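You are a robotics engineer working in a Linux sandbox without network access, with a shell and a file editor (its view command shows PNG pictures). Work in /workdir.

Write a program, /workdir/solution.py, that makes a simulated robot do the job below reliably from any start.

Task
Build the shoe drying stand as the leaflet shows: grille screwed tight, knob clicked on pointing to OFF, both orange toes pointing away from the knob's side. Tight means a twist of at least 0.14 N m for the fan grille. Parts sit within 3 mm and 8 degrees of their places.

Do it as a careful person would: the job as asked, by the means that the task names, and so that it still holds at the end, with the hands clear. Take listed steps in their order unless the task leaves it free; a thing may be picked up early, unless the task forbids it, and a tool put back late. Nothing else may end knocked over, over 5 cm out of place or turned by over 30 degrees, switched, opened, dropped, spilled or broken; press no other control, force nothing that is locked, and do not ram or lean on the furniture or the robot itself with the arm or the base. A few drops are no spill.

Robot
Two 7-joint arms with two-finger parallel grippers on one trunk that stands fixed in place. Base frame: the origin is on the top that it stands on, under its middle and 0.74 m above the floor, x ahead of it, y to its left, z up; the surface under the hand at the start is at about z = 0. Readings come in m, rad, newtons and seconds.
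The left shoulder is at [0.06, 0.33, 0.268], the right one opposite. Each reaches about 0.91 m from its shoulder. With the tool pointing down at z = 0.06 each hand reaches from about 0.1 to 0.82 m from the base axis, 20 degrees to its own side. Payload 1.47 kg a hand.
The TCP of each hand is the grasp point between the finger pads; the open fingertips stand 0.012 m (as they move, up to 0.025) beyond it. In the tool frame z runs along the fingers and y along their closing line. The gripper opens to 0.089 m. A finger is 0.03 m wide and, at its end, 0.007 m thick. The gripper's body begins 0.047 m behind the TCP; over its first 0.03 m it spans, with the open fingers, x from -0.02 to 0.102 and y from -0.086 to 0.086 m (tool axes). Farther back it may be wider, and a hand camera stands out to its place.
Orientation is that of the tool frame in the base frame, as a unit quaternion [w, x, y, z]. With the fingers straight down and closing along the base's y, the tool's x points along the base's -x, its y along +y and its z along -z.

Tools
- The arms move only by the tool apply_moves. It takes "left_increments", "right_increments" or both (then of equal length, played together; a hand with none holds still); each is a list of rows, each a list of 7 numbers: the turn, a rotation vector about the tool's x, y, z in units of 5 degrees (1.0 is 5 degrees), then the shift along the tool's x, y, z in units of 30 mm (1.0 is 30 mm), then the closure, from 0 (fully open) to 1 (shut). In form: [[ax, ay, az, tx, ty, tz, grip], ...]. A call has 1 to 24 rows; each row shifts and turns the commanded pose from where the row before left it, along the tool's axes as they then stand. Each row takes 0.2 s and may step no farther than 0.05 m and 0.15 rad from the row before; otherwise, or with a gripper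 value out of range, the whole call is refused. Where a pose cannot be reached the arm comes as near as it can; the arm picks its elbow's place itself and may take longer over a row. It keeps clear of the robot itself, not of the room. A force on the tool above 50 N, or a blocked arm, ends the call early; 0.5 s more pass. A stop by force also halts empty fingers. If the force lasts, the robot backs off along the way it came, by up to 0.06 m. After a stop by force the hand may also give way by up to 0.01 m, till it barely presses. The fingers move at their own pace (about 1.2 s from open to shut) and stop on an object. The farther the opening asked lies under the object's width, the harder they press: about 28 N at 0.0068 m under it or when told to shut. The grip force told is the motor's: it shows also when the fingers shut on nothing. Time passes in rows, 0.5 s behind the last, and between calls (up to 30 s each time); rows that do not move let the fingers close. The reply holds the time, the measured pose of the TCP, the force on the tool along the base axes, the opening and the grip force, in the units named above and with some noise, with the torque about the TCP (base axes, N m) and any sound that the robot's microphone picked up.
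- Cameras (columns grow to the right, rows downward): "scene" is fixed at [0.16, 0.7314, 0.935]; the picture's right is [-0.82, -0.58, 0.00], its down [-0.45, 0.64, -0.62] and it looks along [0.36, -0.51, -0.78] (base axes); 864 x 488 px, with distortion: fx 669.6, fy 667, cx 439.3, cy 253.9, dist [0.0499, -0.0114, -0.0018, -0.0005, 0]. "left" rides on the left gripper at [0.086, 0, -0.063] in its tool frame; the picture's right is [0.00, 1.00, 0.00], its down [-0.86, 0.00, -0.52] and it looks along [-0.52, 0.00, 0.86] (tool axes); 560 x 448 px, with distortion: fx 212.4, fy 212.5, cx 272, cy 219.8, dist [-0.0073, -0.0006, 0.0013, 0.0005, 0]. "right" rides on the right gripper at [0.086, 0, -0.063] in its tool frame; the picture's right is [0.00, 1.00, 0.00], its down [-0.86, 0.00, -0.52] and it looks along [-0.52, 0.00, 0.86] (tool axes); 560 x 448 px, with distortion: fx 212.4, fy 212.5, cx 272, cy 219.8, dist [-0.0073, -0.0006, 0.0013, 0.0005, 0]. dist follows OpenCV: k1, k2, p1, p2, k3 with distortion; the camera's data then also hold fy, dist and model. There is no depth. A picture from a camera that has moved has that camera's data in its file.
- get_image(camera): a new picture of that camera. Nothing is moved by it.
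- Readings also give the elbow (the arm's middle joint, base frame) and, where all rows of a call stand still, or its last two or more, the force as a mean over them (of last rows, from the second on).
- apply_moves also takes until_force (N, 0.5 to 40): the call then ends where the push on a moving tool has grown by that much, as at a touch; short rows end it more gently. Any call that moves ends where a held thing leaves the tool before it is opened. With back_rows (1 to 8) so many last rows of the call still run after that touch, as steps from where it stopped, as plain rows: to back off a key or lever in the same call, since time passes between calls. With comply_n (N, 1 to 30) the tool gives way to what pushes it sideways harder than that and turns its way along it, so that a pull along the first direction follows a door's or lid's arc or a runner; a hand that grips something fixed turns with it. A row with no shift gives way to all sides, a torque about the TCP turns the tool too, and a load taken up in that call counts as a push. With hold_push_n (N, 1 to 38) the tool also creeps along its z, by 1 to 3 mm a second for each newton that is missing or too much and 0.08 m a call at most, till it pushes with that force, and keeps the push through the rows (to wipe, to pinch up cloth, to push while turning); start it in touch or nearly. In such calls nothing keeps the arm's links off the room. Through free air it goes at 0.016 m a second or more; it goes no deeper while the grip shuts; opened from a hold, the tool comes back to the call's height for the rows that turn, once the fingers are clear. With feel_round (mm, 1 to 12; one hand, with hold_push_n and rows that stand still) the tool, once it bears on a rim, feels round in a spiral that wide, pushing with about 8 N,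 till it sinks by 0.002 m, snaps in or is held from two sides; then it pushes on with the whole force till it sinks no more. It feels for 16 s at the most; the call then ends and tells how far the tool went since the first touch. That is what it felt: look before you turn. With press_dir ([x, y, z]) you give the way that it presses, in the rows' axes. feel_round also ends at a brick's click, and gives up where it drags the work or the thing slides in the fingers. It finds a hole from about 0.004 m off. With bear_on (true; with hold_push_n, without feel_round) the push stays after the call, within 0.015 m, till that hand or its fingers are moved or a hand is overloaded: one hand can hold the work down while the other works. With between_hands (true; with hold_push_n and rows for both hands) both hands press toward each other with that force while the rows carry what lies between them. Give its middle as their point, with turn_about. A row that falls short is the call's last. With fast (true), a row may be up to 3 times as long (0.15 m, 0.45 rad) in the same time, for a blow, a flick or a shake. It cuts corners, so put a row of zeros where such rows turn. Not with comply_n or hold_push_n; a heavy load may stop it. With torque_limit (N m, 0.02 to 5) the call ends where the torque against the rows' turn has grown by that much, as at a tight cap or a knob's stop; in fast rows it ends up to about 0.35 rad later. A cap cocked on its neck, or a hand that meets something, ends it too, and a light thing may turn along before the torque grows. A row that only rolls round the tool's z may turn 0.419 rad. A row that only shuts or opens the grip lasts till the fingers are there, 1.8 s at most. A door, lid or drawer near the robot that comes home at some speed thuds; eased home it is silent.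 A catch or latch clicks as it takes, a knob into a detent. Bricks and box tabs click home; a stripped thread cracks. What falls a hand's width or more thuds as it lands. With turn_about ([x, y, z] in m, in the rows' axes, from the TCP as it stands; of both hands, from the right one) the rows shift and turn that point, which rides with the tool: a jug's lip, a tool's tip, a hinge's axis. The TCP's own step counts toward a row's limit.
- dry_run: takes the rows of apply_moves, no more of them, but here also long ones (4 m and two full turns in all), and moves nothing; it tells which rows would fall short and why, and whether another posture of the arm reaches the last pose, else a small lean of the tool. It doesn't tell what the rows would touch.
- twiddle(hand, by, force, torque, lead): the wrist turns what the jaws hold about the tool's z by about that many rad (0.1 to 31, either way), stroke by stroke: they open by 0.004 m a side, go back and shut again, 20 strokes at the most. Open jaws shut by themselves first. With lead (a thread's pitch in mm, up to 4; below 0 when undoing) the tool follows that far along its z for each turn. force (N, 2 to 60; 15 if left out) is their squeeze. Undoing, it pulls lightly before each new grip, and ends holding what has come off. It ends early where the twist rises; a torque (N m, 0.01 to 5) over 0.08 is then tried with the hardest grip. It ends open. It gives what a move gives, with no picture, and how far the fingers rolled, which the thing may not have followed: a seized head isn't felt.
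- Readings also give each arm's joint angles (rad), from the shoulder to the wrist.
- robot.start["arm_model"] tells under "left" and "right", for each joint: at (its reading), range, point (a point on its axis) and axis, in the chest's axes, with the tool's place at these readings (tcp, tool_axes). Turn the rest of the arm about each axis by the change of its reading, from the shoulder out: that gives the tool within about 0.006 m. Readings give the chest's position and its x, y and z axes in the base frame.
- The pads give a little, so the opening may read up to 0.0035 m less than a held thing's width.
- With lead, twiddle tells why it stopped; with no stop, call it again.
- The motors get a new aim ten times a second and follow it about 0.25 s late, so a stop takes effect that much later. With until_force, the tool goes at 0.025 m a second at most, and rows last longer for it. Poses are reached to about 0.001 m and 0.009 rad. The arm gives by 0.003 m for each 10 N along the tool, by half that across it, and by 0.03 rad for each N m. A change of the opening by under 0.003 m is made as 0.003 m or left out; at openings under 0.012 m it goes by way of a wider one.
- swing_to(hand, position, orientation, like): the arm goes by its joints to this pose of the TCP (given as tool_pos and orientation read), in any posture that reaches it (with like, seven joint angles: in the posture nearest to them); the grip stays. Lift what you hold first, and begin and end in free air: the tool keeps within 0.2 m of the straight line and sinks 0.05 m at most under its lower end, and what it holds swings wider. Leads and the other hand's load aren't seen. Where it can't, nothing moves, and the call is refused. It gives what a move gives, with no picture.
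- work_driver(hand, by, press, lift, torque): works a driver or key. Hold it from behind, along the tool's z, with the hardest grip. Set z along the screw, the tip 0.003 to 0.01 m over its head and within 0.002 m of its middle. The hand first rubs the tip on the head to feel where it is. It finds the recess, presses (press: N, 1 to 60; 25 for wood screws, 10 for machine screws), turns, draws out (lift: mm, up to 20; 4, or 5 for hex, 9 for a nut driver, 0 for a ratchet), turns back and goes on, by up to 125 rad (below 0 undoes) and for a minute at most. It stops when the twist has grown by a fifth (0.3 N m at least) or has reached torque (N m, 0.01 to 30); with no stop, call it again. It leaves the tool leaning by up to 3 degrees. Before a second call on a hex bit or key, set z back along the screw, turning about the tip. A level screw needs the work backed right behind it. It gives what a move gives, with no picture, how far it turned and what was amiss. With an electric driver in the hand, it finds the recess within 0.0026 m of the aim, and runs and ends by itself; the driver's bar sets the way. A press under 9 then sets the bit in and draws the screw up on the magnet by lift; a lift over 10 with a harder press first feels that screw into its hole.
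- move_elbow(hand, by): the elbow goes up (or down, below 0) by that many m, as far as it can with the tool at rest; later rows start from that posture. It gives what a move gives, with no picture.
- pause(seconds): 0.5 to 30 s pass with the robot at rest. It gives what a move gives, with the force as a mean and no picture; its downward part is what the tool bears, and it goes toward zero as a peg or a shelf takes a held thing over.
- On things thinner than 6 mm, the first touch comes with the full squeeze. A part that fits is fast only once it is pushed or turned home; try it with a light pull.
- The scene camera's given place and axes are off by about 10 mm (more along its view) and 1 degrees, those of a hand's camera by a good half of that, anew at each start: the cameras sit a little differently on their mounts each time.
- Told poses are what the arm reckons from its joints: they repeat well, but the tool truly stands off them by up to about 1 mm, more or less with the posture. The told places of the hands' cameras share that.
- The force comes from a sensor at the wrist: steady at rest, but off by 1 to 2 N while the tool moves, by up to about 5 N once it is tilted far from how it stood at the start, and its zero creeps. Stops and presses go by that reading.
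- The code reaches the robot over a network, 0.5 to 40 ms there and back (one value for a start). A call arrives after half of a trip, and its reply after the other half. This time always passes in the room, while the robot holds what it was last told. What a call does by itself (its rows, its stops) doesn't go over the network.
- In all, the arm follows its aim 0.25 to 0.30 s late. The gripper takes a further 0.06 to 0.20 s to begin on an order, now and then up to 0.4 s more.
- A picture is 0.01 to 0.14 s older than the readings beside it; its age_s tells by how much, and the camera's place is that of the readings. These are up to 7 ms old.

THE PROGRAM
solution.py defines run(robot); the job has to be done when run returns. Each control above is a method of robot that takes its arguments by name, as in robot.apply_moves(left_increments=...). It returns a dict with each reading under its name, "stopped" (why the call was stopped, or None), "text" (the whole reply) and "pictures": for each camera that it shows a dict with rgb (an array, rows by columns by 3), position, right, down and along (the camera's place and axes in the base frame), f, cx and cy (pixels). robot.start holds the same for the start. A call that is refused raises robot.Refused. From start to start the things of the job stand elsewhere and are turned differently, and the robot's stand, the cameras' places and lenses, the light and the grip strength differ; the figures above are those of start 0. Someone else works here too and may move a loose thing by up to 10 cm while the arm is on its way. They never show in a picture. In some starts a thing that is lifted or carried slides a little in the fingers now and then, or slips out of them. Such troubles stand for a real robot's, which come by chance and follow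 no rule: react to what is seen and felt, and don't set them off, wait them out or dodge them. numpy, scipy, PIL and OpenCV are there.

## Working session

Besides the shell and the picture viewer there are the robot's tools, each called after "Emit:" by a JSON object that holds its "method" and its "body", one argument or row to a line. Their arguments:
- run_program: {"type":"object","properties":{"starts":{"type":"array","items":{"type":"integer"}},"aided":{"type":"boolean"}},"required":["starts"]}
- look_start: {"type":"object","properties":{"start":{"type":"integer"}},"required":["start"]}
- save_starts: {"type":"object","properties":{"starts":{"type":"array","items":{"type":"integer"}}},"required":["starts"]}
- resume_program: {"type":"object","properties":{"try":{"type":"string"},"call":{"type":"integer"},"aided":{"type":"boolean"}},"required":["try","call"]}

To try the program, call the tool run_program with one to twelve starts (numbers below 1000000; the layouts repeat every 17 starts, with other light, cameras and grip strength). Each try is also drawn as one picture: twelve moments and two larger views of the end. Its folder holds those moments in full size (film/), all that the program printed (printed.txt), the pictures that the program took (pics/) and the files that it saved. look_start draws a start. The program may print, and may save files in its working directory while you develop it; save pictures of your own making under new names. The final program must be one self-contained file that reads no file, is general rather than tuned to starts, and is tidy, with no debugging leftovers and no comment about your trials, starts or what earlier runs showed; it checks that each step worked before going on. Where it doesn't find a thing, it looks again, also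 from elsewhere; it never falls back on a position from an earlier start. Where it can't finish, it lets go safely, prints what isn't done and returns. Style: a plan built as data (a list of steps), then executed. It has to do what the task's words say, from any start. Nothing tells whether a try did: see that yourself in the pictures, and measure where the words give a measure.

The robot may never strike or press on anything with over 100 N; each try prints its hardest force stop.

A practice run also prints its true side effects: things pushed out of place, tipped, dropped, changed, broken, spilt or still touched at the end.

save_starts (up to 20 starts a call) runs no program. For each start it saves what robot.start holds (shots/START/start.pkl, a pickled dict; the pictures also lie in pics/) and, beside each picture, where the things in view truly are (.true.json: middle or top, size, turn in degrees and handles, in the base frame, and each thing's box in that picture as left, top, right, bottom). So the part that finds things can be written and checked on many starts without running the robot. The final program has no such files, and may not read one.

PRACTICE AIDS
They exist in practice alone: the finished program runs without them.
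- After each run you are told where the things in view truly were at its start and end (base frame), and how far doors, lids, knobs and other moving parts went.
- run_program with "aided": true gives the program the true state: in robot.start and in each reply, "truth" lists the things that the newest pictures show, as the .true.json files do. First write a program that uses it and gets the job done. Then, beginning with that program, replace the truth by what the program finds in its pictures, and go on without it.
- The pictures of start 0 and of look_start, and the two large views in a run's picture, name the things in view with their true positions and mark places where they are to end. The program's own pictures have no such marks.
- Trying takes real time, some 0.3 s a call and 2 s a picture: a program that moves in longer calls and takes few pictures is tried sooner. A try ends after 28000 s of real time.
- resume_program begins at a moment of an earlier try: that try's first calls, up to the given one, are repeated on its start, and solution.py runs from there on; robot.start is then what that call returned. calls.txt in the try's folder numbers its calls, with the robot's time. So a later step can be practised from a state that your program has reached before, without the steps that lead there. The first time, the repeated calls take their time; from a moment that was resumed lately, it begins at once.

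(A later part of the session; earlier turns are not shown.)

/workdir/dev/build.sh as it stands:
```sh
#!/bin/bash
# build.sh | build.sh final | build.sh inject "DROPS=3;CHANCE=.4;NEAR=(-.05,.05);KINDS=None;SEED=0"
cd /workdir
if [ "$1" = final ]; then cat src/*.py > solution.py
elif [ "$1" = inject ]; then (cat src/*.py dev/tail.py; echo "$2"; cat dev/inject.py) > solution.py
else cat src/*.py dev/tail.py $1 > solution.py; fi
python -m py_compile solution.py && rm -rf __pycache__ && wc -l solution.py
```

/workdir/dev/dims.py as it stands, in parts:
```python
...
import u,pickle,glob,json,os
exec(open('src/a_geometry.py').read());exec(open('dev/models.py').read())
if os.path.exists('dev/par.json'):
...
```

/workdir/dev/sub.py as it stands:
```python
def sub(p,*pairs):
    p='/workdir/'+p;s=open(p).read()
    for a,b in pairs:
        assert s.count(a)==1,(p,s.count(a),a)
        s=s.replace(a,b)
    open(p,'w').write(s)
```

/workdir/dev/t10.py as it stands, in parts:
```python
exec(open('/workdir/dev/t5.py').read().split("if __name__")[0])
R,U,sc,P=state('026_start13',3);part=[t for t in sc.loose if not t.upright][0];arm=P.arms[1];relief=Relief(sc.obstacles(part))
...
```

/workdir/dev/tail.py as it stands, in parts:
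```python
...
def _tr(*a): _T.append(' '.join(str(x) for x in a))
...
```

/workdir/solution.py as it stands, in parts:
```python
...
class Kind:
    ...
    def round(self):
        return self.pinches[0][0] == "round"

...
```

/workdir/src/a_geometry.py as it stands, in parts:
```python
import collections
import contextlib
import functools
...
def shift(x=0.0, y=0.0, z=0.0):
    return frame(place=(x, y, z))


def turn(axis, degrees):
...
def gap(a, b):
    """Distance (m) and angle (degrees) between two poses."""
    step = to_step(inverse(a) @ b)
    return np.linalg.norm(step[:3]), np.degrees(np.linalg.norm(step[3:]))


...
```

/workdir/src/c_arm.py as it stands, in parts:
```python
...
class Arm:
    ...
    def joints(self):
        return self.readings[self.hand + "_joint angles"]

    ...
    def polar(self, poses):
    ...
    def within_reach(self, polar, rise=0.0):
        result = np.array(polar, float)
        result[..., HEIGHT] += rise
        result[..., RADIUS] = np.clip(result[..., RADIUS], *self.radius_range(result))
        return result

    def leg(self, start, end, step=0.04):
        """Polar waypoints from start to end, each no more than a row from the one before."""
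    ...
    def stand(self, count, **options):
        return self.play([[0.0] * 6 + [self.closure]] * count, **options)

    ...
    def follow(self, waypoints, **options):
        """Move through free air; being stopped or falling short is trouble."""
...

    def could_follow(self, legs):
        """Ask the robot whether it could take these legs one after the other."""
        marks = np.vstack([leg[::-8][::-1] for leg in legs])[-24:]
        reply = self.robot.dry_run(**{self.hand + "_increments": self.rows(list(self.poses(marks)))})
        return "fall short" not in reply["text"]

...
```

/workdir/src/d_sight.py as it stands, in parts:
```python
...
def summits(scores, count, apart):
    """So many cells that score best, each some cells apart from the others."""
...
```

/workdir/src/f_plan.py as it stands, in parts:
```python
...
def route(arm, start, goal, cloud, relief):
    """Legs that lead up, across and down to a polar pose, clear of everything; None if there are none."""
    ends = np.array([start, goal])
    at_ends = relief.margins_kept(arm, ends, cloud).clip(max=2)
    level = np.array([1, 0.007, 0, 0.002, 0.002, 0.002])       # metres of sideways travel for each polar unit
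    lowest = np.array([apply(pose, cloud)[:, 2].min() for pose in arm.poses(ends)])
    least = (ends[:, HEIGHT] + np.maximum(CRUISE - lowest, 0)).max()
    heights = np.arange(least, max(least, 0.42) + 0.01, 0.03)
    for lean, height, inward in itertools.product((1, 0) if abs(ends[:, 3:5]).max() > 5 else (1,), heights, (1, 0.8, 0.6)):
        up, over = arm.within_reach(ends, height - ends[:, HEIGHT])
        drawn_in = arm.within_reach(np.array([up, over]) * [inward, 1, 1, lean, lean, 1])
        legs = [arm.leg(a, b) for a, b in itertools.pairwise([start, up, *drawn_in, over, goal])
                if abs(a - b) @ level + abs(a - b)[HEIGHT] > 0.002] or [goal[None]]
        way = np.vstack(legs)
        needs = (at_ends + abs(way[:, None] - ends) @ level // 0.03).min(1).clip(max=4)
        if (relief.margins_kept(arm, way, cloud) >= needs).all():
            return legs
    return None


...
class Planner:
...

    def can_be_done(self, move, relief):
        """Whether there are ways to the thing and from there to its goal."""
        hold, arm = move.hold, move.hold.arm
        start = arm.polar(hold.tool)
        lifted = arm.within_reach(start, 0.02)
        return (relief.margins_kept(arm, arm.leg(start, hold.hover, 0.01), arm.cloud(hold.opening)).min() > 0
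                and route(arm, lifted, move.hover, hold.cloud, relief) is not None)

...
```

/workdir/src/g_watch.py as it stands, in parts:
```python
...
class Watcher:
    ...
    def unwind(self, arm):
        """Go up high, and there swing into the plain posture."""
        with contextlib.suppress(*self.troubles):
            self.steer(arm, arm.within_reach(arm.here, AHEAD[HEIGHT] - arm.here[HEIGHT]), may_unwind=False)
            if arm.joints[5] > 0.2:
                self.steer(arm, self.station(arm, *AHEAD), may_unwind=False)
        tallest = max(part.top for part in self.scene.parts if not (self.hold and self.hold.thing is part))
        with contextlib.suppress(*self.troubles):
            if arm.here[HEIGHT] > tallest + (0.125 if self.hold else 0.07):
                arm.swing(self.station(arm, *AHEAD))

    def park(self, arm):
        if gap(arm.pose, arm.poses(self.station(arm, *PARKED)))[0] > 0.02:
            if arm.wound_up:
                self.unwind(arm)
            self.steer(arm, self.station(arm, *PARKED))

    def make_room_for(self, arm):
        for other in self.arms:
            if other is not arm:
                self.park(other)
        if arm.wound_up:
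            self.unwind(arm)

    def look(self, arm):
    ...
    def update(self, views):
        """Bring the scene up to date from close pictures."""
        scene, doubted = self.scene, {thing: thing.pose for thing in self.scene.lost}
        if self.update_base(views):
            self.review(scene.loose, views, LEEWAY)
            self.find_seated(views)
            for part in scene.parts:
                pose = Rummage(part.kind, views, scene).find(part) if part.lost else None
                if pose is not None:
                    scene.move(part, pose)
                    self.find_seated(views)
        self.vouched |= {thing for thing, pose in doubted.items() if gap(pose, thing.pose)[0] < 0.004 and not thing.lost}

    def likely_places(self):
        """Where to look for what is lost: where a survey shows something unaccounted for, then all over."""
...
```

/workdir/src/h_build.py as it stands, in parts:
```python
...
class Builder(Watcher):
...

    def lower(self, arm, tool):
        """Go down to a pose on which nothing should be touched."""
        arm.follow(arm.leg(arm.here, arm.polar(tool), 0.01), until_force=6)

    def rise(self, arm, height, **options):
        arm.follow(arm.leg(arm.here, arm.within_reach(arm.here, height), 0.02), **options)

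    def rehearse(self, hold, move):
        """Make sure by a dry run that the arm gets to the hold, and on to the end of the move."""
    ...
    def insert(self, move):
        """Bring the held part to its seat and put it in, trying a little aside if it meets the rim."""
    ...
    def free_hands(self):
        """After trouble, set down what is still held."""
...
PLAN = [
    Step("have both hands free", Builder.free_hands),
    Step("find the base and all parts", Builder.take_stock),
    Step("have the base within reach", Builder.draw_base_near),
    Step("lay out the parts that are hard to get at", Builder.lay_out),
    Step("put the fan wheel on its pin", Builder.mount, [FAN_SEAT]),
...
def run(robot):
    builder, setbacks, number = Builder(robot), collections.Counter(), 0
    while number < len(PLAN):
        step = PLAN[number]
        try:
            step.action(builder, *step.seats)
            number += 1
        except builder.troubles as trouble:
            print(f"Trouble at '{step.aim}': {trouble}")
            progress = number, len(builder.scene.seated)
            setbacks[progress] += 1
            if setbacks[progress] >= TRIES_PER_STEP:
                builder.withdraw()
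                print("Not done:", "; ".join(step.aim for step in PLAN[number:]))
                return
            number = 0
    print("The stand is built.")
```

```bash
cd /workdir && cat src/d_sight.py src/e_rummage.py; awk 'length>120 {print FILENAME": "FNR": "length}' src/*.py; cat dev/sub.py; python -m pyflakes --version; python -m flake8 --version; python -m pylint --version
```

```text
# ---------------------------------------------------------------- fitting shapes to pictures

ON_TOP = np.array([0.02, 0.02, 0, 0, 0, 0.5])      # how far a pose may be off: shifts (m) and turns (rad)
ANYHOW = np.array([0.02] * 3 + [0.5] * 3)
CAMERA_DOUBT = np.array([0.008] * 3 + [0.012] * 3)


@dataclass(eq=False)
class Camera:
    """What is learnt about a hand's camera: the error of its told place, and how the table looks to it."""
    correction: np.ndarray = field(default_factory=lambda: np.eye(4))
    table_colour: np.ndarray = None


class View:
    """One picture of a hand's camera, freed of the lens's distortion."""

    def __init__(self, picture, arm, camera):
        axes = np.array([picture["right"], picture["down"], picture["along"]]).T
        self.told = frame(Rotation.from_matrix(axes).as_matrix(), picture["position"])
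        self.camera = camera
        self.gripper = Thing(Kind("hand", hand_shape(round(arm.opening / MM)), "black"), arm.pose)
        self.focal = picture["f"]
        self.lens = np.array([[self.focal, 0, picture["cx"]], [0, picture.get("fy", self.focal), picture["cy"]],
                              [0, 0, 1]])
        self.size = picture["rgb"].shape[1::-1]
        maps = cv2.initUndistortRectifyMap(self.lens, np.array(picture.get("dist", np.zeros(5))), None, self.lens,
                                           self.size, cv2.CV_32FC1)
        smooth = cv2.GaussianBlur(np.asarray(picture["rgb"], np.float32), (0, 0), 0.6)
        self.rgb = cv2.remap(smooth, *maps, cv2.INTER_CUBIC, borderMode=cv2.BORDER_REPLICATE).clip(0, 255)
        red, green, blue = cv2.split(self.rgb)
        self.channels = cv2.merge([(red + green + blue) / 3, red - green, (red + green) / 2 - blue])
        self.slopes = {}

    @property
    def pose(self):
        return self.told @ self.camera.correction

    def colours(self):
        """For each named colour, a picture of where it is seen; all are judged against the table's."""
        relative = (self.rgb + 4) / (self.camera.table_colour + 4)
        red, green, blue = cv2.split(np.log(relative))
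        light, redness, blueness = relative.mean(2), red - green, blue - (red + green) / 2
        rough = cv2.morphologyEx(light, cv2.MORPH_GRADIENT, np.ones((5, 5))) > 0.12
        neutral = (abs(redness) < 0.2) & (blueness > -0.25) & (blueness < 0.5)
        bare = neutral & (light > 0.6) & (blueness < 0.16) & ~rough
        table = (abs(redness) < 0.15) & (light > 0.6) & (blueness > -0.35) & (blueness < 0.14)
        masks = {"table": table, "black": light < 0.33, "white": neutral & (light > 0.55) & ~bare,
                 "grey": neutral & (light > 0.25) & (light < 0.85) & (blueness > 0.04) & ~bare,
                 "pale": neutral & (light > 0.15) & ~bare, "light": neutral & (light > 0.65),
                 "orange": redness > 0.35, "blue": (blueness > 0.55) & (redness < -0.25),
                 "green": (redness < -0.2) & (blueness < -0.1)}
        return {name: mask.astype(np.uint8) for name, mask in masks.items()}

    def lens_from(self, pose):
        """The matrix from points in a frame to pixels times depth."""
        return self.lens @ (inverse(self.pose) @ pose)[:3]

    def project(self, points):
        """The pixels of points, and whether they lie within the picture."""
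        local = apply(self.lens_from(np.eye(4)), points)
        pixels = local[..., :2] / np.maximum(local[..., 2:], 0.005)
        return pixels, (local[..., 2] > 0.03) & ((pixels > 6) & (pixels < np.array(self.size) - 7)).all(-1)

    def uncovered(self, things):
        """A picture of where neither these things nor the gripper are seen."""
        mask = np.ones(self.size[::-1], np.uint8)
        for thing in [self.gripper, *things]:
            for solid in thing.kind.shape.solids:
                points = apply(self.lens_from(thing.pose), solid)
                front, behind = points[points[:, 2] > 0.01], points[points[:, 2] <= 0.01, None]
                cut = front + (behind - front) * (front[:, 2:] - 0.01) / (front[:, 2:] - behind[..., 2:])
                points = np.vstack([front, *cut])
                if len(points):
                    cv2.fillConvexPoly(mask, cv2.convexHull((points[:, :2] / points[:, 2:]).round().astype(np.int32)), 0)
        return cv2.erode(mask, np.ones((3, 3)))

    def unhidden(self, points, blockers):
        eye = self.pose[:3, 3]
        rays = points - eye
        directions, result = unit(rays), np.ones(len(points), bool)
        for thing in [self.gripper, *blockers]:
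            shape, to_middle = thing.kind.shape, thing.middle - eye
            if (to_middle @ to_middle - np.maximum(directions @ to_middle, 0) ** 2 < shape.radius ** 2).any():
                result &= shape.hits(apply(inverse(thing.pose), eye), rays @ thing.pose[:3, :3], 0.0015).min(0) > 1
        return result

    def sees(self, points, blockers):
        points = np.atleast_2d(points)
        return self.project(points)[1] & self.unhidden(points, blockers)

    def pixel_size(self, point):
        return np.linalg.norm(point - self.pose[:3, 3]) / self.focal

    def contour(self, thing, blockers, spacing=2.0):
        """Points on the thing's outline and marks that should show, their outward normals in the picture,
        and whether they belong to a mark."""
        shape = thing.kind.shape
        eye = apply(inverse(thing.pose), self.pose[:3, 3])
        starts, ends = shape.points[shape.ends.T]
        toward = unit(starts - eye)
        facing, other_facing = dot(shape.face, toward), dot(shape.other_face, toward)
        edges = np.flatnonzero(np.where(shape.owner < 0, facing < -0.3, facing * other_facing < 0))
        lengths = np.linalg.norm(toward[edges] - unit(ends[edges] - eye), axis=1) * self.focal
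        way = np.r_[0, np.cumsum(lengths)]
        steps = np.arange(spacing / 2, way[-1], spacing)
        index = np.searchsorted(way, steps) - 1
        edges, share = edges[index], (steps - way[index]) / lengths[index]
        along, outward, owner = (ends - starts)[edges], shape.outward[edges], shape.owner[edges]
        local, marked = starts[edges] + along * share[:, None], owner < 0

        entries = shape.hits(eye, local + outward * 0.0006 * ~marked[:, None] - eye)
        entries[owner[~marked], np.flatnonzero(~marked)] = np.inf
        depth = (1 - entries.min(0, initial=np.inf)) * np.linalg.norm(local - eye, axis=1)
        points = apply(thing.pose, local)
        (pixels, onward, outer), inside = self.project(
            apply(thing.pose, np.stack([local, local + unit(along) * 1e-4, local + outward * 1e-4])))
        normals = unit(onward - pixels)[:, ::-1] * [1, -1]
        normals *= np.sign(dot(normals, outer - pixels))[:, None]
        shown = inside[0] & np.where(marked, depth < 0.006, np.isinf(depth))
        shown[shown] = self.unhidden(points[shown], [other for other in blockers if other is not thing])
        return points[shown], normals[shown], marked[shown]

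    def edges_near(self, points, normals, marked, reach):
        """How far along its normal the best edge lies from each point (pixels), and how strong it is."""
        pixels = self.project(points)[0]
        offsets = np.arange(-reach - 1, reach + 1.01, 0.25)
        lines = pixels[:, None] + normals[:, None] * offsets[:, None]
        tangents = normals[:, None, ::-1] * [-1, 1]
        profiles = sum(cv2.remap(self.channels, (lines + side * tangents).astype(np.float32), None, cv2.INTER_CUBIC,
                                 borderMode=cv2.BORDER_REPLICATE) for side in (-1, 0, 1)) / 3
        slopes, offsets = (profiles[:, 6:] - profiles[:, :-6]) / 1.5, offsets[4:-4]
        slopes = np.where(marked[:, None], np.maximum(slopes[..., 0], 0), np.linalg.norm(slopes, axis=2))
        before, here, after = slopes[:, :-2], slopes[:, 1:-1], slopes[:, 2:]
        peaks = here * ((here > before) & (here >= after))
        best = np.arange(len(points)), (peaks * np.exp(-0.5 * (offsets / (0.6 * reach)) ** 2)).argmax(1)
        fine = 0.125 * (before - after)[best] / np.minimum((before - 2 * here + after)[best], -1e-6)
        return offsets[best[1]] + np.clip(fine, -0.25, 0.25), peaks[best]

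    def agreement(self, points, normals, marked, blur):
        """From 0 to 1, how well the picture's slopes at the points agree with edges that have these normals."""
        if blur not in self.slopes:
            smooth = cv2.GaussianBlur(self.channels, (0, 0), 0.7 * blur) if blur > 1 else self.channels
            self.slopes[blur] = [cv2.Scharr(smooth, -1, *order, scale=blur / 32) for order in ((1, 0), (0, 1))]
        pixels = self.project(points)[0].astype(np.float32)
        right, down = (cv2.remap(slope, pixels, None, cv2.INTER_LINEAR) for slope in self.slopes[blur])
        across = right * normals[:, :1] + down * normals[:, 1:]
        share = dot(across, across) / (dot(right, right) + dot(down, down) + 9)
        return share ** 2 * (~marked | (across[..., 0] > 0))

    def evidence(self, thing, blockers, reach):
        """Offsets of the picture's edges from the thing's, their weights, and the change of each
        offset with a shift of its point."""
        points, normals, marked = self.contour(thing, blockers, max(2.0, reach / 2))
        if len(points) < 6:
            return np.zeros(0), np.zeros(0), np.zeros((0, 3)), np.zeros((0, 3))
        offsets, strengths = self.edges_near(points, normals, marked, reach)
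        local = apply(inverse(self.pose), points)
        rates = np.c_[normals, -dot(normals, local[:, :2]) / local[:, 2]] * self.focal / local[:, 2:]
        return offsets, np.clip((strengths - 1.5) / 8, 0, 1), points, rates @ self.pose[:3, :3].T


def leverage(points, rates, pivot):
    return np.c_[rates @ pivot[:3, :3], np.cross(points - pivot[:3, 3], rates) @ pivot[:3, :3]]


def fit(things, views, blockers, reaches, doubt=ON_TOP, pivot=None, calibrate=False):
    """Move the things till their edges lie on those in the pictures, looking ever less far for these.
    With a `pivot`, they move as one body about it. With `calibrate`, the cameras' places are corrected too."""
    cameras = list(dict.fromkeys(view.camera for view in views))
    bodies = [[thing] for thing in things] if pivot is None else [things]
    doubts = np.concatenate([doubt] * len(bodies) + [CAMERA_DOUBT * calibrate] * len(cameras))
    free, moved = np.flatnonzero(doubts), np.zeros(len(doubts))
    for reach in reaches:
        matrix, pull, step = np.zeros((len(doubts), len(doubts))), np.zeros(len(doubts)), np.zeros(len(doubts))
        pivots = [shift(*body[0].pose[:3, 3]) if pivot is None else pivot for body in bodies]
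        for (number, body), view in itertools.product(enumerate(bodies), views):
            offsets, weights, points, rates = map(np.concatenate, zip(*(
                view.evidence(thing, blockers, reach) for thing in body)))
            weights = weights / (1 + (4 * offsets / reach) ** 2)
            columns = np.r_[6 * number + np.arange(6), 6 * (len(bodies) + cameras.index(view.camera)) + np.arange(6)]
            slopes = np.c_[leverage(points, rates, pivots[number]), -leverage(points, rates, view.pose)]
            matrix[np.ix_(columns, columns)] += slopes.T @ (slopes * weights[:, None])
            pull[columns] += slopes.T @ (offsets * weights)
        stiffness = 4 / doubts[free] ** 2
        step[free] = np.linalg.solve(matrix[np.ix_(free, free)] + np.diag(stiffness),
                                     pull[free] - stiffness * moved[free])
        moved += step
        changes = [from_step(change) for change in step.reshape(-1, 6)]
        for body, about, change in zip(bodies, pivots, changes):
            for thing in body:
                thing.pose = about @ change @ inverse(about) @ thing.pose
        for camera, change in zip(cameras, changes[len(bodies):]):
            camera.correction = camera.correction @ change


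def support(thing, views, blockers, above=-np.inf):
    """The share of the thing's edges (above a height) that the pictures bear out, and on how many points that rests."""
    total = count = 0
    for view in views:
        contour = view.contour(thing, blockers)
        points, normals, marked = (column[contour[0][:, 2] > above] for column in contour)
        if len(points):
            slack = max(1.0, 0.0006 / view.pixel_size(thing.middle))
            offsets = view.edges_near(points, normals, marked, 2.5 * slack)[0]
            total += view.agreement(points[None], normals, marked, 1)[0] @ np.exp(-(offsets / slack / 1.4) ** 2)
            count += len(points)
    return total / (count + 3), count


# ---------------------------------------------------------------- searching

WORK_AREA = (0.05, -0.8), (1.1, 0.9)


def probes(kind):
    """Points that should show a certain colour when the thing stands on the table: (point, colour, weight)."""
    shape = kind.shape
    result = [(np.array(point) * MM, colour, 0.5 / len(kind.spots)) for point, colour in kind.spots]
    if kind.colour is None:
        return result
    result += [(point, kind.colour, 1 / len(shape.inner)) for point in shape.inner]
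    hull, middle = ConvexHull(shape.points[:, :2]), shape.middle * [1, 1, 0]
    for ray in circle(1, 0, steps=24):
        rates = np.maximum(hull.equations[:, :2] @ ray[:2], 1e-6)
        reach = ((0.015 - hull.equations @ [*middle[:2], 1]) / rates).min()
        result.append((middle + ray * reach, "table", 0.5 / 24))
    return result


def summits(scores, count, apart):
    """So many cells that score best, each some cells apart from the others."""
    scores, (rows, columns) = scores.copy(), np.indices(scores.shape)
    for _ in range(count):
        i, j = np.unravel_index(scores.argmax(), scores.shape)
        scores[np.hypot(rows - i, columns - j) < apart] = 0
        yield i, j


class Volume:
    """What several pictures say about the colour of each point above an area of the table."""

    def __init__(self, views, known, area, cell):
        self.views, self.cell, self.corner = views, cell, np.array(area[0], float)
        self.counts = tuple(int(n) for n in np.ceil((np.array(area[1]) - self.corner) / cell))
        self.masks = [view.uncovered(known) for view in views]
        self.layers = {}

    def paint(self, view, mask, height, colour):
        """A picture that is 2 where the colour is seen, 1 where it is not, and 0 where the view is blocked."""
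        return mask * (1 + view.colours[colour])

    def layer(self, height, colour):
        key = round(height / self.cell), colour
        if key not in self.layers:
            cells = np.array([[0, self.cell, self.corner[0]], [self.cell, 0, self.corner[1]],
                              [0, 0, key[0] * self.cell], [0, 0, 1]])
            rows, columns = np.ogrid[:self.counts[0], :self.counts[1]]
            votes, weights = 0.1, 0.4
            for view, mask in zip(self.views, self.masks):
                mapping = view.lens_from(np.eye(4)) @ cells
                depth = (mapping[2, 0] * columns + mapping[2, 1] * rows + mapping[2, 2]).astype(np.float32)
                seen = cv2.warpPerspective(self.paint(view, mask, height, colour), mapping, self.counts[::-1],
                                           flags=cv2.WARP_INVERSE_MAP | cv2.INTER_NEAREST)
                weight = (seen > 0) * (depth > 0.03) * np.minimum(0.2 / (depth * depth + 1e-4), 2)
                votes, weights = votes + weight * (seen > 1), weights + weight
            self.layers[key] = votes / weights
        return self.layers[key]

    def likely_poses(self, kind, count):
        """The upright poses in which the colours fit best, with a score up to 1."""
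        points = probes(kind)
        yaws = np.arange(0, kind.period or 1, np.clip(np.degrees(1.5 * self.cell / kind.shape.radius), 5, 15))
        scores = np.zeros((len(yaws), *self.counts), np.float32)
        margin = int(2 * kind.shape.radius / self.cell) + 8
        for point, colour, weight in points:
            layer = np.pad(self.layer(point[2], colour) * weight, margin)
            for score, yaw in zip(scores, yaws):
                i, j = (apply(turn("z", yaw), point)[:2] / self.cell).round().astype(int) + margin
                score += layer[i:i + self.counts[0], j:j + self.counts[1]]
        best = scores.max(0) / sum(weight for *_, weight in points)
        return [(best[i, j], shift(*(self.corner + np.array([i, j]) * self.cell))
                 @ turn("z", yaws[scores[:, i, j].argmax()])) for i, j in summits(best * (best == ndimage.maximum_filter(best, 7)), count, 4)]


def best_views(thing, views, blockers, count):
    """The views that show the thing largest and least hidden."""
    points = apply(thing.pose, thing.kind.shape.cloud[:: len(thing.kind.shape.cloud) // 12])
    others = [other for other in blockers if other is not thing]
    merit = {view: view.sees(points, others).mean() ** 2 / view.pixel_size(thing.middle) for view in views}
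    return sorted((view for view in views if merit[view] > 0), key=merit.get, reverse=True)[:count]


def turned(thing, degrees):
    """The thing turned about the upright through its middle."""
    return Thing(thing.kind, shift(*thing.middle) @ turn("z", degrees) @ shift(*-thing.middle) @ thing.pose)


def slide(trial, views, blurs, blockers, offsets):
    """Shift a thing by that offset which lays its edges best on the blurred pictures'; tell how well they agree."""
    contours = [view.contour(trial, blockers, 2.5 * blur) for view, blur in zip(views, blurs)]
    total = sum(view.agreement(points + offsets[:, None], normals, marked, blur).sum(1)
                for view, blur, (points, normals, marked) in zip(views, blurs, contours) if len(points))
    trial.pose = shift(*offsets[np.argmax(total)]) @ trial.pose
    return np.max(total) / (sum(len(points) for points, *_ in contours) + 3)


def shifts_to_try(thing, views, farthest):
    """Level shifts on a grid that suits the thing's size, and for each view the blur that suits the grid."""
    step = max(0.002, thing.kind.shape.radius / 28)
    span = round(min(thing.kind.shape.radius / 2, farthest) / step)
    offsets = block(range(-span, span + 1), range(-span, span + 1), [0]) * step
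    return (offsets[np.linalg.norm(offsets, axis=1) < (span + 0.5) * step],
            [max(1, round(step / view.pixel_size(thing.middle))) for view in views])


def settle(rough, views, known):
    """From a rough pose, try all turns and small shifts, and fit the best few; give the winner and its support."""
    views = best_views(rough, views, known, 5)
    if not views:
        return rough, 0.0
    offsets, blurs = shifts_to_try(rough, views, 0.03)
    near = [other for other in known if other.kind.shape.radius > 0.1]
    trials = [turned(rough, angle) for angle in range(0, rough.kind.period or 1, 10)]
    scores = [slide(trial, views, blurs, near, offsets) for trial in trials]
    peaks = np.flatnonzero(scores == ndimage.maximum_filter1d(scores, 5, mode="wrap"))
    trials = [trials[i] for i in sorted(peaks, key=lambda i: -scores[i])[:3]]
    reaches = np.geomspace(3 * max(blurs), 2.5, 2 + max(blurs))
    for trial in trials:
        fit([trial], views, known, reaches)
    supports = [support(trial, views, known)[0] for trial in trials]
    return trials[np.argmax(supports)], max(supports)


def overlap(one, other):
    """Whether a good part of one thing would lie within the other."""
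    inner = (one.kind.shape.cloud[::5] + one.kind.shape.middle) / 2
    return (other.kind.shape.distance(apply(inverse(other.pose) @ one.pose, inner)) < 0).mean() > 0.15


def search(kind, count, views, known):
    """Up to so many things of a kind that stand on the table, other than the known ones."""
    volume = Volume(views, known, WORK_AREA, 0.008 if kind.shape.radius > 0.1 else 0.004)
    found = {}
    for colour_score, pose in volume.likely_poses(kind, count + 3):
        if colour_score < 0.55 or sum(score > 0.6 for score in found.values()) >= count:
            break
        thing, score = settle(Thing(kind, pose), views, known)
        rivals = [other for other in found if overlap(thing, other) or overlap(other, thing)]
        if score > max([0.36] + [found[other] for other in rivals]) and not any(overlap(thing, k) for k in known):
            found = {other: found[other] for other in found if other not in rivals} | {thing: score}
    return sorted(found, key=found.get, reverse=True)[:count]


# ---------------------------------------------------------------- finding a part that has fallen

def disc(radius):
    return cv2.getStructuringElement(cv2.MORPH_ELLIPSE, (2 * radius + 1,) * 2)


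def come_to_rest(thing):
    """The thing put just into one of its rests on the table or the deck, if it is that near to one; else None."""
    for rest, level in itertools.product(thing.kind.rests, (0, DECK * MM)):
        pose = max(shift(z=level) @ rest @ thing.kind.turns, key=lambda pose: pose[2, :3] @ thing.pose[2, :3])
        pose = turn("z", heading(thing.pose @ inverse(pose))) @ pose
        offset = thing.middle - apply(pose, thing.kind.shape.middle)
        if pose[2, :3] @ thing.pose[2, :3] > 0.98 and abs(offset[2]) < 0.01:
            return Thing(thing.kind, shift(*offset[:2]) @ pose)
    return None


class Rummage(Volume):
    """The search for a part that may lie anyhow, on the table, on the base or against something."""

    def __init__(self, kind, views, scene):
        self.kind, self.known, self.table = kind, scene.known(), scene.table
        super().__init__(views, self.known, WORK_AREA, 0.004)
        self.ground = Relief(self.known).heights[..., 0]
        colour = "pale" if kind.colour in ("grey", "white") else kind.colour
        self.decks = {view: self.paint_deck(view, scene.base.pose, scene.known(scene.base), colour) for view in views}
        self.colour = np.dstack([self.layer(height, colour) for height in np.arange(0, 0.2, self.cell)])

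    @staticmethod
    def paint_deck(view, base_pose, others, colour):
        """The glossy deck is as pale as some parts, so on it these are told by their edges."""
        deck = 1 - view.uncovered([Thing(BARE_DECK, base_pose)])
        bare = view.uncovered([Thing(FITTINGS, base_pose), *others])
        slopes = cv2.morphologyEx(cv2.GaussianBlur(view.channels[..., 0], (0, 0), 1), cv2.MORPH_GRADIENT, disc(1))
        edgy = cv2.erode(cv2.dilate((slopes > 14) & cv2.erode(deck & bare, disc(4)), disc(24)), disc(18))
        shown = edgy if colour == "pale" else view.colours[colour] & view.uncovered(others)
        return deck * view.uncovered([other for other in others if other.top > 0.1]) * (1 + shown)

    def paint(self, view, mask, height, colour):
        return np.maximum(super().paint(view, mask, height, colour), self.decks[view] * (height > DECK * MM))

    def patches(self):
        """The places near the cameras where most of the part's colour is left over."""
        places = np.moveaxis(np.indices(self.counts), 0, -1) * self.cell + self.corner
        above = np.arange(self.colour.shape[2]) * self.cell - self.ground[cell_of(places)][..., None]
        scores = (ndimage.gaussian_filter(self.colour, 2.5) * (abs(above - 0.01) < 0.035)).max(2)
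        eyes = np.array([view.pose[:2, 3] for view in self.views])
        near = (np.linalg.norm(places[:, :, None] - eyes, axis=3) < 0.3).sum(2) > 1
        remoteness = ((places - eyes.mean(0)) ** 2).sum(2) / (25 * eyes.var(0).sum() + 0.02)
        scores *= near * self.table[cell_of(places)] / (1 + remoteness)
        return [np.r_[places[at], 0] for at in summits(scores, 4, 12) if scores[at] > 0.3]

    def lay(self, rotation, place):
        """The part turned so and laid near a place on whatever is there, and how well the colours fit it.
        A place above the table is taken as it is."""
        shape = self.kind.shape
        if place[2] > 0:
            return Thing(self.kind, frame(rotation, place) @ shift(*-shape.middle)), 1.0
        outer = (shape.cloud[::4] - shape.middle) @ rotation.T
        outer -= 0.004 * unit(outer)
        places = place + block(range(-11, 12), range(-11, 12), [0]) * self.cell
        places[:, 2] = (self.ground[cell_of(places[:, None] + outer)] - outer[:, 2]).max(1)
        inner = places[:, None] + (shape.inner - shape.middle) @ rotation.T - [*self.corner, 0]
        scores = ndimage.map_coordinates(self.colour, inner.T / self.cell, order=0).mean(0)
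        return Thing(self.kind, frame(rotation, places[scores.argmax()]) @ shift(*-shape.middle)), scores.max()

    def merit(self, thing, views):
        """How clearly more of its edges are borne out than would be by chance; less if it is sunk or afloat."""
        share, count = support(thing, views, self.known)
        points = apply(thing.pose, self.kind.shape.inner)
        depths = np.min([other.kind.shape.distance(apply(inverse(other.pose), points)) for other in self.known], axis=0)
        depths = np.minimum(depths, points[:, 2])
        return (share - 0.3 - (depths < 0).mean() / 2 - 10 * max(depths.min() - 0.012, 0)) * np.sqrt(count)

    def explain(self, place):
        """The poses that might account for a patch, each with its merit."""
        kind = self.kind
        tilts = kind.rests + [turn("x", tilt) @ turn("z", angle) for tilt in range(15, 180, 15)
                              for angle in np.arange(0, kind.period or 1, 18 / np.sin(np.radians(tilt)))]
        laid = [self.lay((turn("z", yaw) @ tilt)[:3, :3], place) for tilt in tilts for yaw in range(0, 360, 15)]
        likeliest, best = max(laid, key=lambda entry: entry[1])
        views = best_views(likeliest, self.views, self.known, 4)
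        if len(views) < 2:
            return
        blurs = [max(1, round(0.003 / view.pixel_size(likeliest.middle))) for view in views]
        offsets = block(range(-3, 4), range(-3, 4), (-1, 0, 1)) * 0.003
        near = [other for other in self.known if np.linalg.norm(other.middle - place) < other.kind.shape.radius + 0.12]
        scores = np.reshape([slide(trial, views, blurs, near, offsets) if score > 0.65 * best else 0
                             for trial, score in laid], (len(tilts), -1))
        scores *= scores == ndimage.maximum_filter1d(scores + 0, 5, mode="wrap")
        for row in range(len(kind.rests)):
            scores[row, np.argsort(scores[row])[-2:]] *= 10
        for index in np.argsort(-scores.ravel())[:min(2 * len(kind.rests) + 10, np.count_nonzero(scores))]:
            trial = laid[index][0]
            rough = come_to_rest(trial)
            fit([trial], views, near, (8, 6, 5, 4, 3, 2.5), doubt=ANYHOW, pivot=shift(*trial.middle))
            yield 0.8 * self.merit(trial, views), trial
            for resting in filter(None, [rough, come_to_rest(trial)]):
                fit([resting], views, near, (6, 4, 3, 2.5))
                yield self.merit(resting, views), resting

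    def find(self, part):
        """The pose that a part most likely has now, or None if it is not to be seen."""
        unmoved = Thing(part.kind, part.pose)
        views = best_views(unmoved, self.views, self.known, 4)
        fit([unmoved], views, self.known, (6, 4, 3, 2.5))
        findings = [(2.2, None), (1.3 * self.merit(unmoved, views), unmoved)]
        for number, place in enumerate(self.patches() + [part.middle] * bool(part.middle[2] > DECK * MM)):
            if number == 0 or max(merit for merit, _ in findings) < 5:
                findings += self.explain(place)
        found = max(findings, key=lambda finding: finding[0])[1]
        return found and found.pose
src/d_sight.py: 78: 121
src/d_sight.py: 286: 142
src/f_plan.py: 88: 123
src/g_watch.py: 213: 121
def sub(p,*pairs):
    p='/workdir/'+p;s=open(p).read()
    for a,b in pairs:
        assert s.count(a)==1,(p,s.count(a),a)
        s=s.replace(a,b)
    open(p,'w').write(s)
python3.13: No module named pyflakes
python3.13: No module named flake8
python3.13: No module named pylint
```

```bash
cd /workdir && cp -r src dev/src_027 && cat > /tmp/e.py <<'EOF'
import sys; sys.path.insert(0,'/workdir/dev')
from sub import sub
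sub('src/a_geometry.py',('import collections\n','''"""Builds the shoe drying stand.

The hand cameras find the base and the parts by fitting their shapes to the pictures. PLAN, at the end of this file,
lists the leaflet's steps. Each step checks its own result by sight, feel or sound; after any trouble the program
looks again and goes through the plan anew, skipping what is done.
"""
import collections
'''))
sub('src/d_sight.py',
('''                    cv2.fillConvexPoly(mask, cv2.convexHull((points[:, :2] / points[:, 2:]).round().astype(np.int32)), 0)
''','''                    pixels = (points[:, :2] / points[:, 2:]).round().astype(np.int32)
                    cv2.fillConvexPoly(mask, cv2.convexHull(pixels), 0)
'''),
('''        return [(best[i, j], shift(*(self.corner + np.array([i, j]) * self.cell))
                 @ turn("z", yaws[scores[:, i, j].argmax()])) for i, j in summits(best * (best == ndimage.maximum_filter(best, 7)), count, 4)]
''','''        peaks = summits(best * (best == ndimage.maximum_filter(best, 7)), count, 4)
        return [(best[i, j], shift(*(self.corner + np.array([i, j]) * self.cell))
                 @ turn("z", yaws[scores[:, i, j].argmax()])) for i, j in peaks]
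'''))
sub('src/f_plan.py',
('''    for lean, height, inward in itertools.product((1, 0) if abs(ends[:, 3:5]).max() > 5 else (1,), heights, (1, 0.8, 0.6)):
''','''    leans = (1, 0) if abs(ends[:, 3:5]).max() > 5 else (1,)
    for lean, height, inward in itertools.product(leans, heights, (1, 0.8, 0.6)):
'''))
sub('src/g_watch.py',
('''        self.vouched |= {thing for thing, pose in doubted.items() if gap(pose, thing.pose)[0] < 0.004 and not thing.lost}
''','''        self.vouched |= {thing for thing, pose in doubted.items()
                         if not thing.lost and gap(pose, thing.pose)[0] < 0.004}
'''),
('''    def make_room_for(self, arm):
        for other in self.arms:
            if other is not arm:
                self.park(other)
        if arm.wound_up:
''','''    def make_room_for(self, arm):
        """Park the other arm, and give this one a posture from which it can go anywhere."""
        for other in self.arms:
            if other is not arm:
                self.park(other)
        if arm.wound_up or arm.drawn_back:
'''))
sub('src/c_arm.py',
('''    @property
    def here(self):''','''    @property
    def drawn_back(self):
        """Whether the upper arm leans back; stretching out from there winds it up."""
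        return self.joints[1] < -0.45

    @property
    def here(self):'''))
sub('src/h_build.py',
('''        with contextlib.suppress(*self.troubles):
            self.free_hands()
''','''        with contextlib.suppress(Exception):
            self.free_hands()
'''),
('''        except builder.troubles as trouble:
''','''        except Exception as trouble:        # a failed check, a refused call or a fit that broke down
'''))
EOF
python /tmp/e.py && cat > dev/lint.py <<'EOF'
import ast,re,collections
s=open('/workdir/solution.py').read(); t=ast.parse(s)
words=collections.Counter(re.findall(r'[A-Za-z_][A-Za-z_0-9]*',s))
for n in ast.walk(t):
    if isinstance(n,(ast.FunctionDef,ast.ClassDef)) and words[n.name]<2 and not n.name.startswith('__'): print('unused def',n.name)
    if isinstance(n,ast.Name) and isinstance(n.ctx,ast.Store) and words[n.id]<2: print('unused name',n.id,n.lineno)
    if isinstance(n,ast.alias) and words[n.asname or n.name]<2: print('unused import',n.name)
    if isinstance(n,ast.FunctionDef):
        st={m.id for m in ast.walk(n) if isinstance(m,ast.Name) and isinstance(m.ctx,ast.Store)}|{a.arg for a in n.args.args}
        ld={m.id for m in ast.walk(n) if isinstance(m,ast.Name) and isinstance(m.ctx,ast.Load)}
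        for u in st-ld-{'_'}: print('unused local',n.name,u)
stored={n.attr for n in ast.walk(t) if isinstance(n,ast.Attribute) and isinstance(n.ctx,ast.Store)}
loaded={n.attr for n in ast.walk(t) if isinstance(n,ast.Attribute) and isinstance(n.ctx,ast.Load)}
print('attrs',stored-loaded)
print([i for i,l in enumerate(s.split('\n'),1) if len(l)>120 or l!=l.rstrip()])
EOF
dev/build.sh final && python dev/lint.py
```

```text
2194 solution.py
unused local paint height
unused local paint self
unused local likely_poses score
unused local can_be_done self
unused local lower self
unused local rise self
attrs set()
[]
```

```bash
cd /workdir && cat > /tmp/e.py <<'EOF'
import sys,re; sys.path.insert(0,'/workdir/dev')
from sub import sub
sub('src/h_build.py',('''    def lower(self, arm, tool):
        """Go down to a pose on which nothing should be touched."""
        arm.follow(arm.leg(arm.here, arm.polar(tool), 0.01), until_force=6)

    def rise(self, arm, height, **options):
        arm.follow(arm.leg(arm.here, arm.within_reach(arm.here, height), 0.02), **options)

''',''))
sub('src/c_arm.py',('''    def could_follow(self, legs):''','''    def lower(self, pose):
        """Go down to a pose on which nothing should be touched."""
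        self.follow(self.leg(self.here, self.polar(pose), 0.01), until_force=6)

    def rise(self, height, **options):
        self.follow(self.leg(self.here, self.within_reach(self.here, height), 0.02), **options)

    def could_follow(self, legs):'''))
p='/workdir/src/h_build.py'; s=open(p).read()
s=re.sub(r'self\.(lower|rise)\(((?:self\.)?(?:hold\.)?arm), ',r'\2.\1(',s); open(p,'w').write(s)
sub('src/f_plan.py',('''    def can_be_done(self, move, relief):''','''    @staticmethod
    def can_be_done(move, relief):'''))
sub('dev/tail.py',('''_B=[]
''','''_B=[]
import builtins as _bi, sys as _sys
def print(*a,**k):
    e=_sys.exc_info()[1]
    if e is not None and not isinstance(e,(Trouble,_rec.Refused)): _bi.print('BUG',_tb.format_exc()[-700:]); _tr(_tb.format_exc())
    _bi.print(*a,**k)
'''))
EOF
python /tmp/e.py; grep -nE "\.(rise|lower)\(" src/*.py dev/inject.py dev/tail.py; grep -nE "'(rise|lower)'" dev/*.py; dev/build.sh final && python dev/lint.py
```

```text
src/h_build.py:44:            arm.lower(tool)
src/h_build.py:84:            self.hold.arm.rise(0.02, until_force=9)
src/h_build.py:108:        arm.rise(part.top - apply(arm.pose, arm.cloud(opening))[:, 2].min() + HOVER)
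src/h_build.py:136:        arm.rise(2 * HOVER)
src/h_build.py:169:            arm.lower(shift(z=(seat.entry + above) * MM) @ tool)
src/h_build.py:184:        arm.rise((seat.entry + 15 - height()) * MM)
src/h_build.py:240:        hold.arm.rise(0.04)
src/h_build.py:295:        arm.rise(0.1)
2195 solution.py
unused local paint height
unused local paint self
unused local likely_poses score
attrs set()
[]
```

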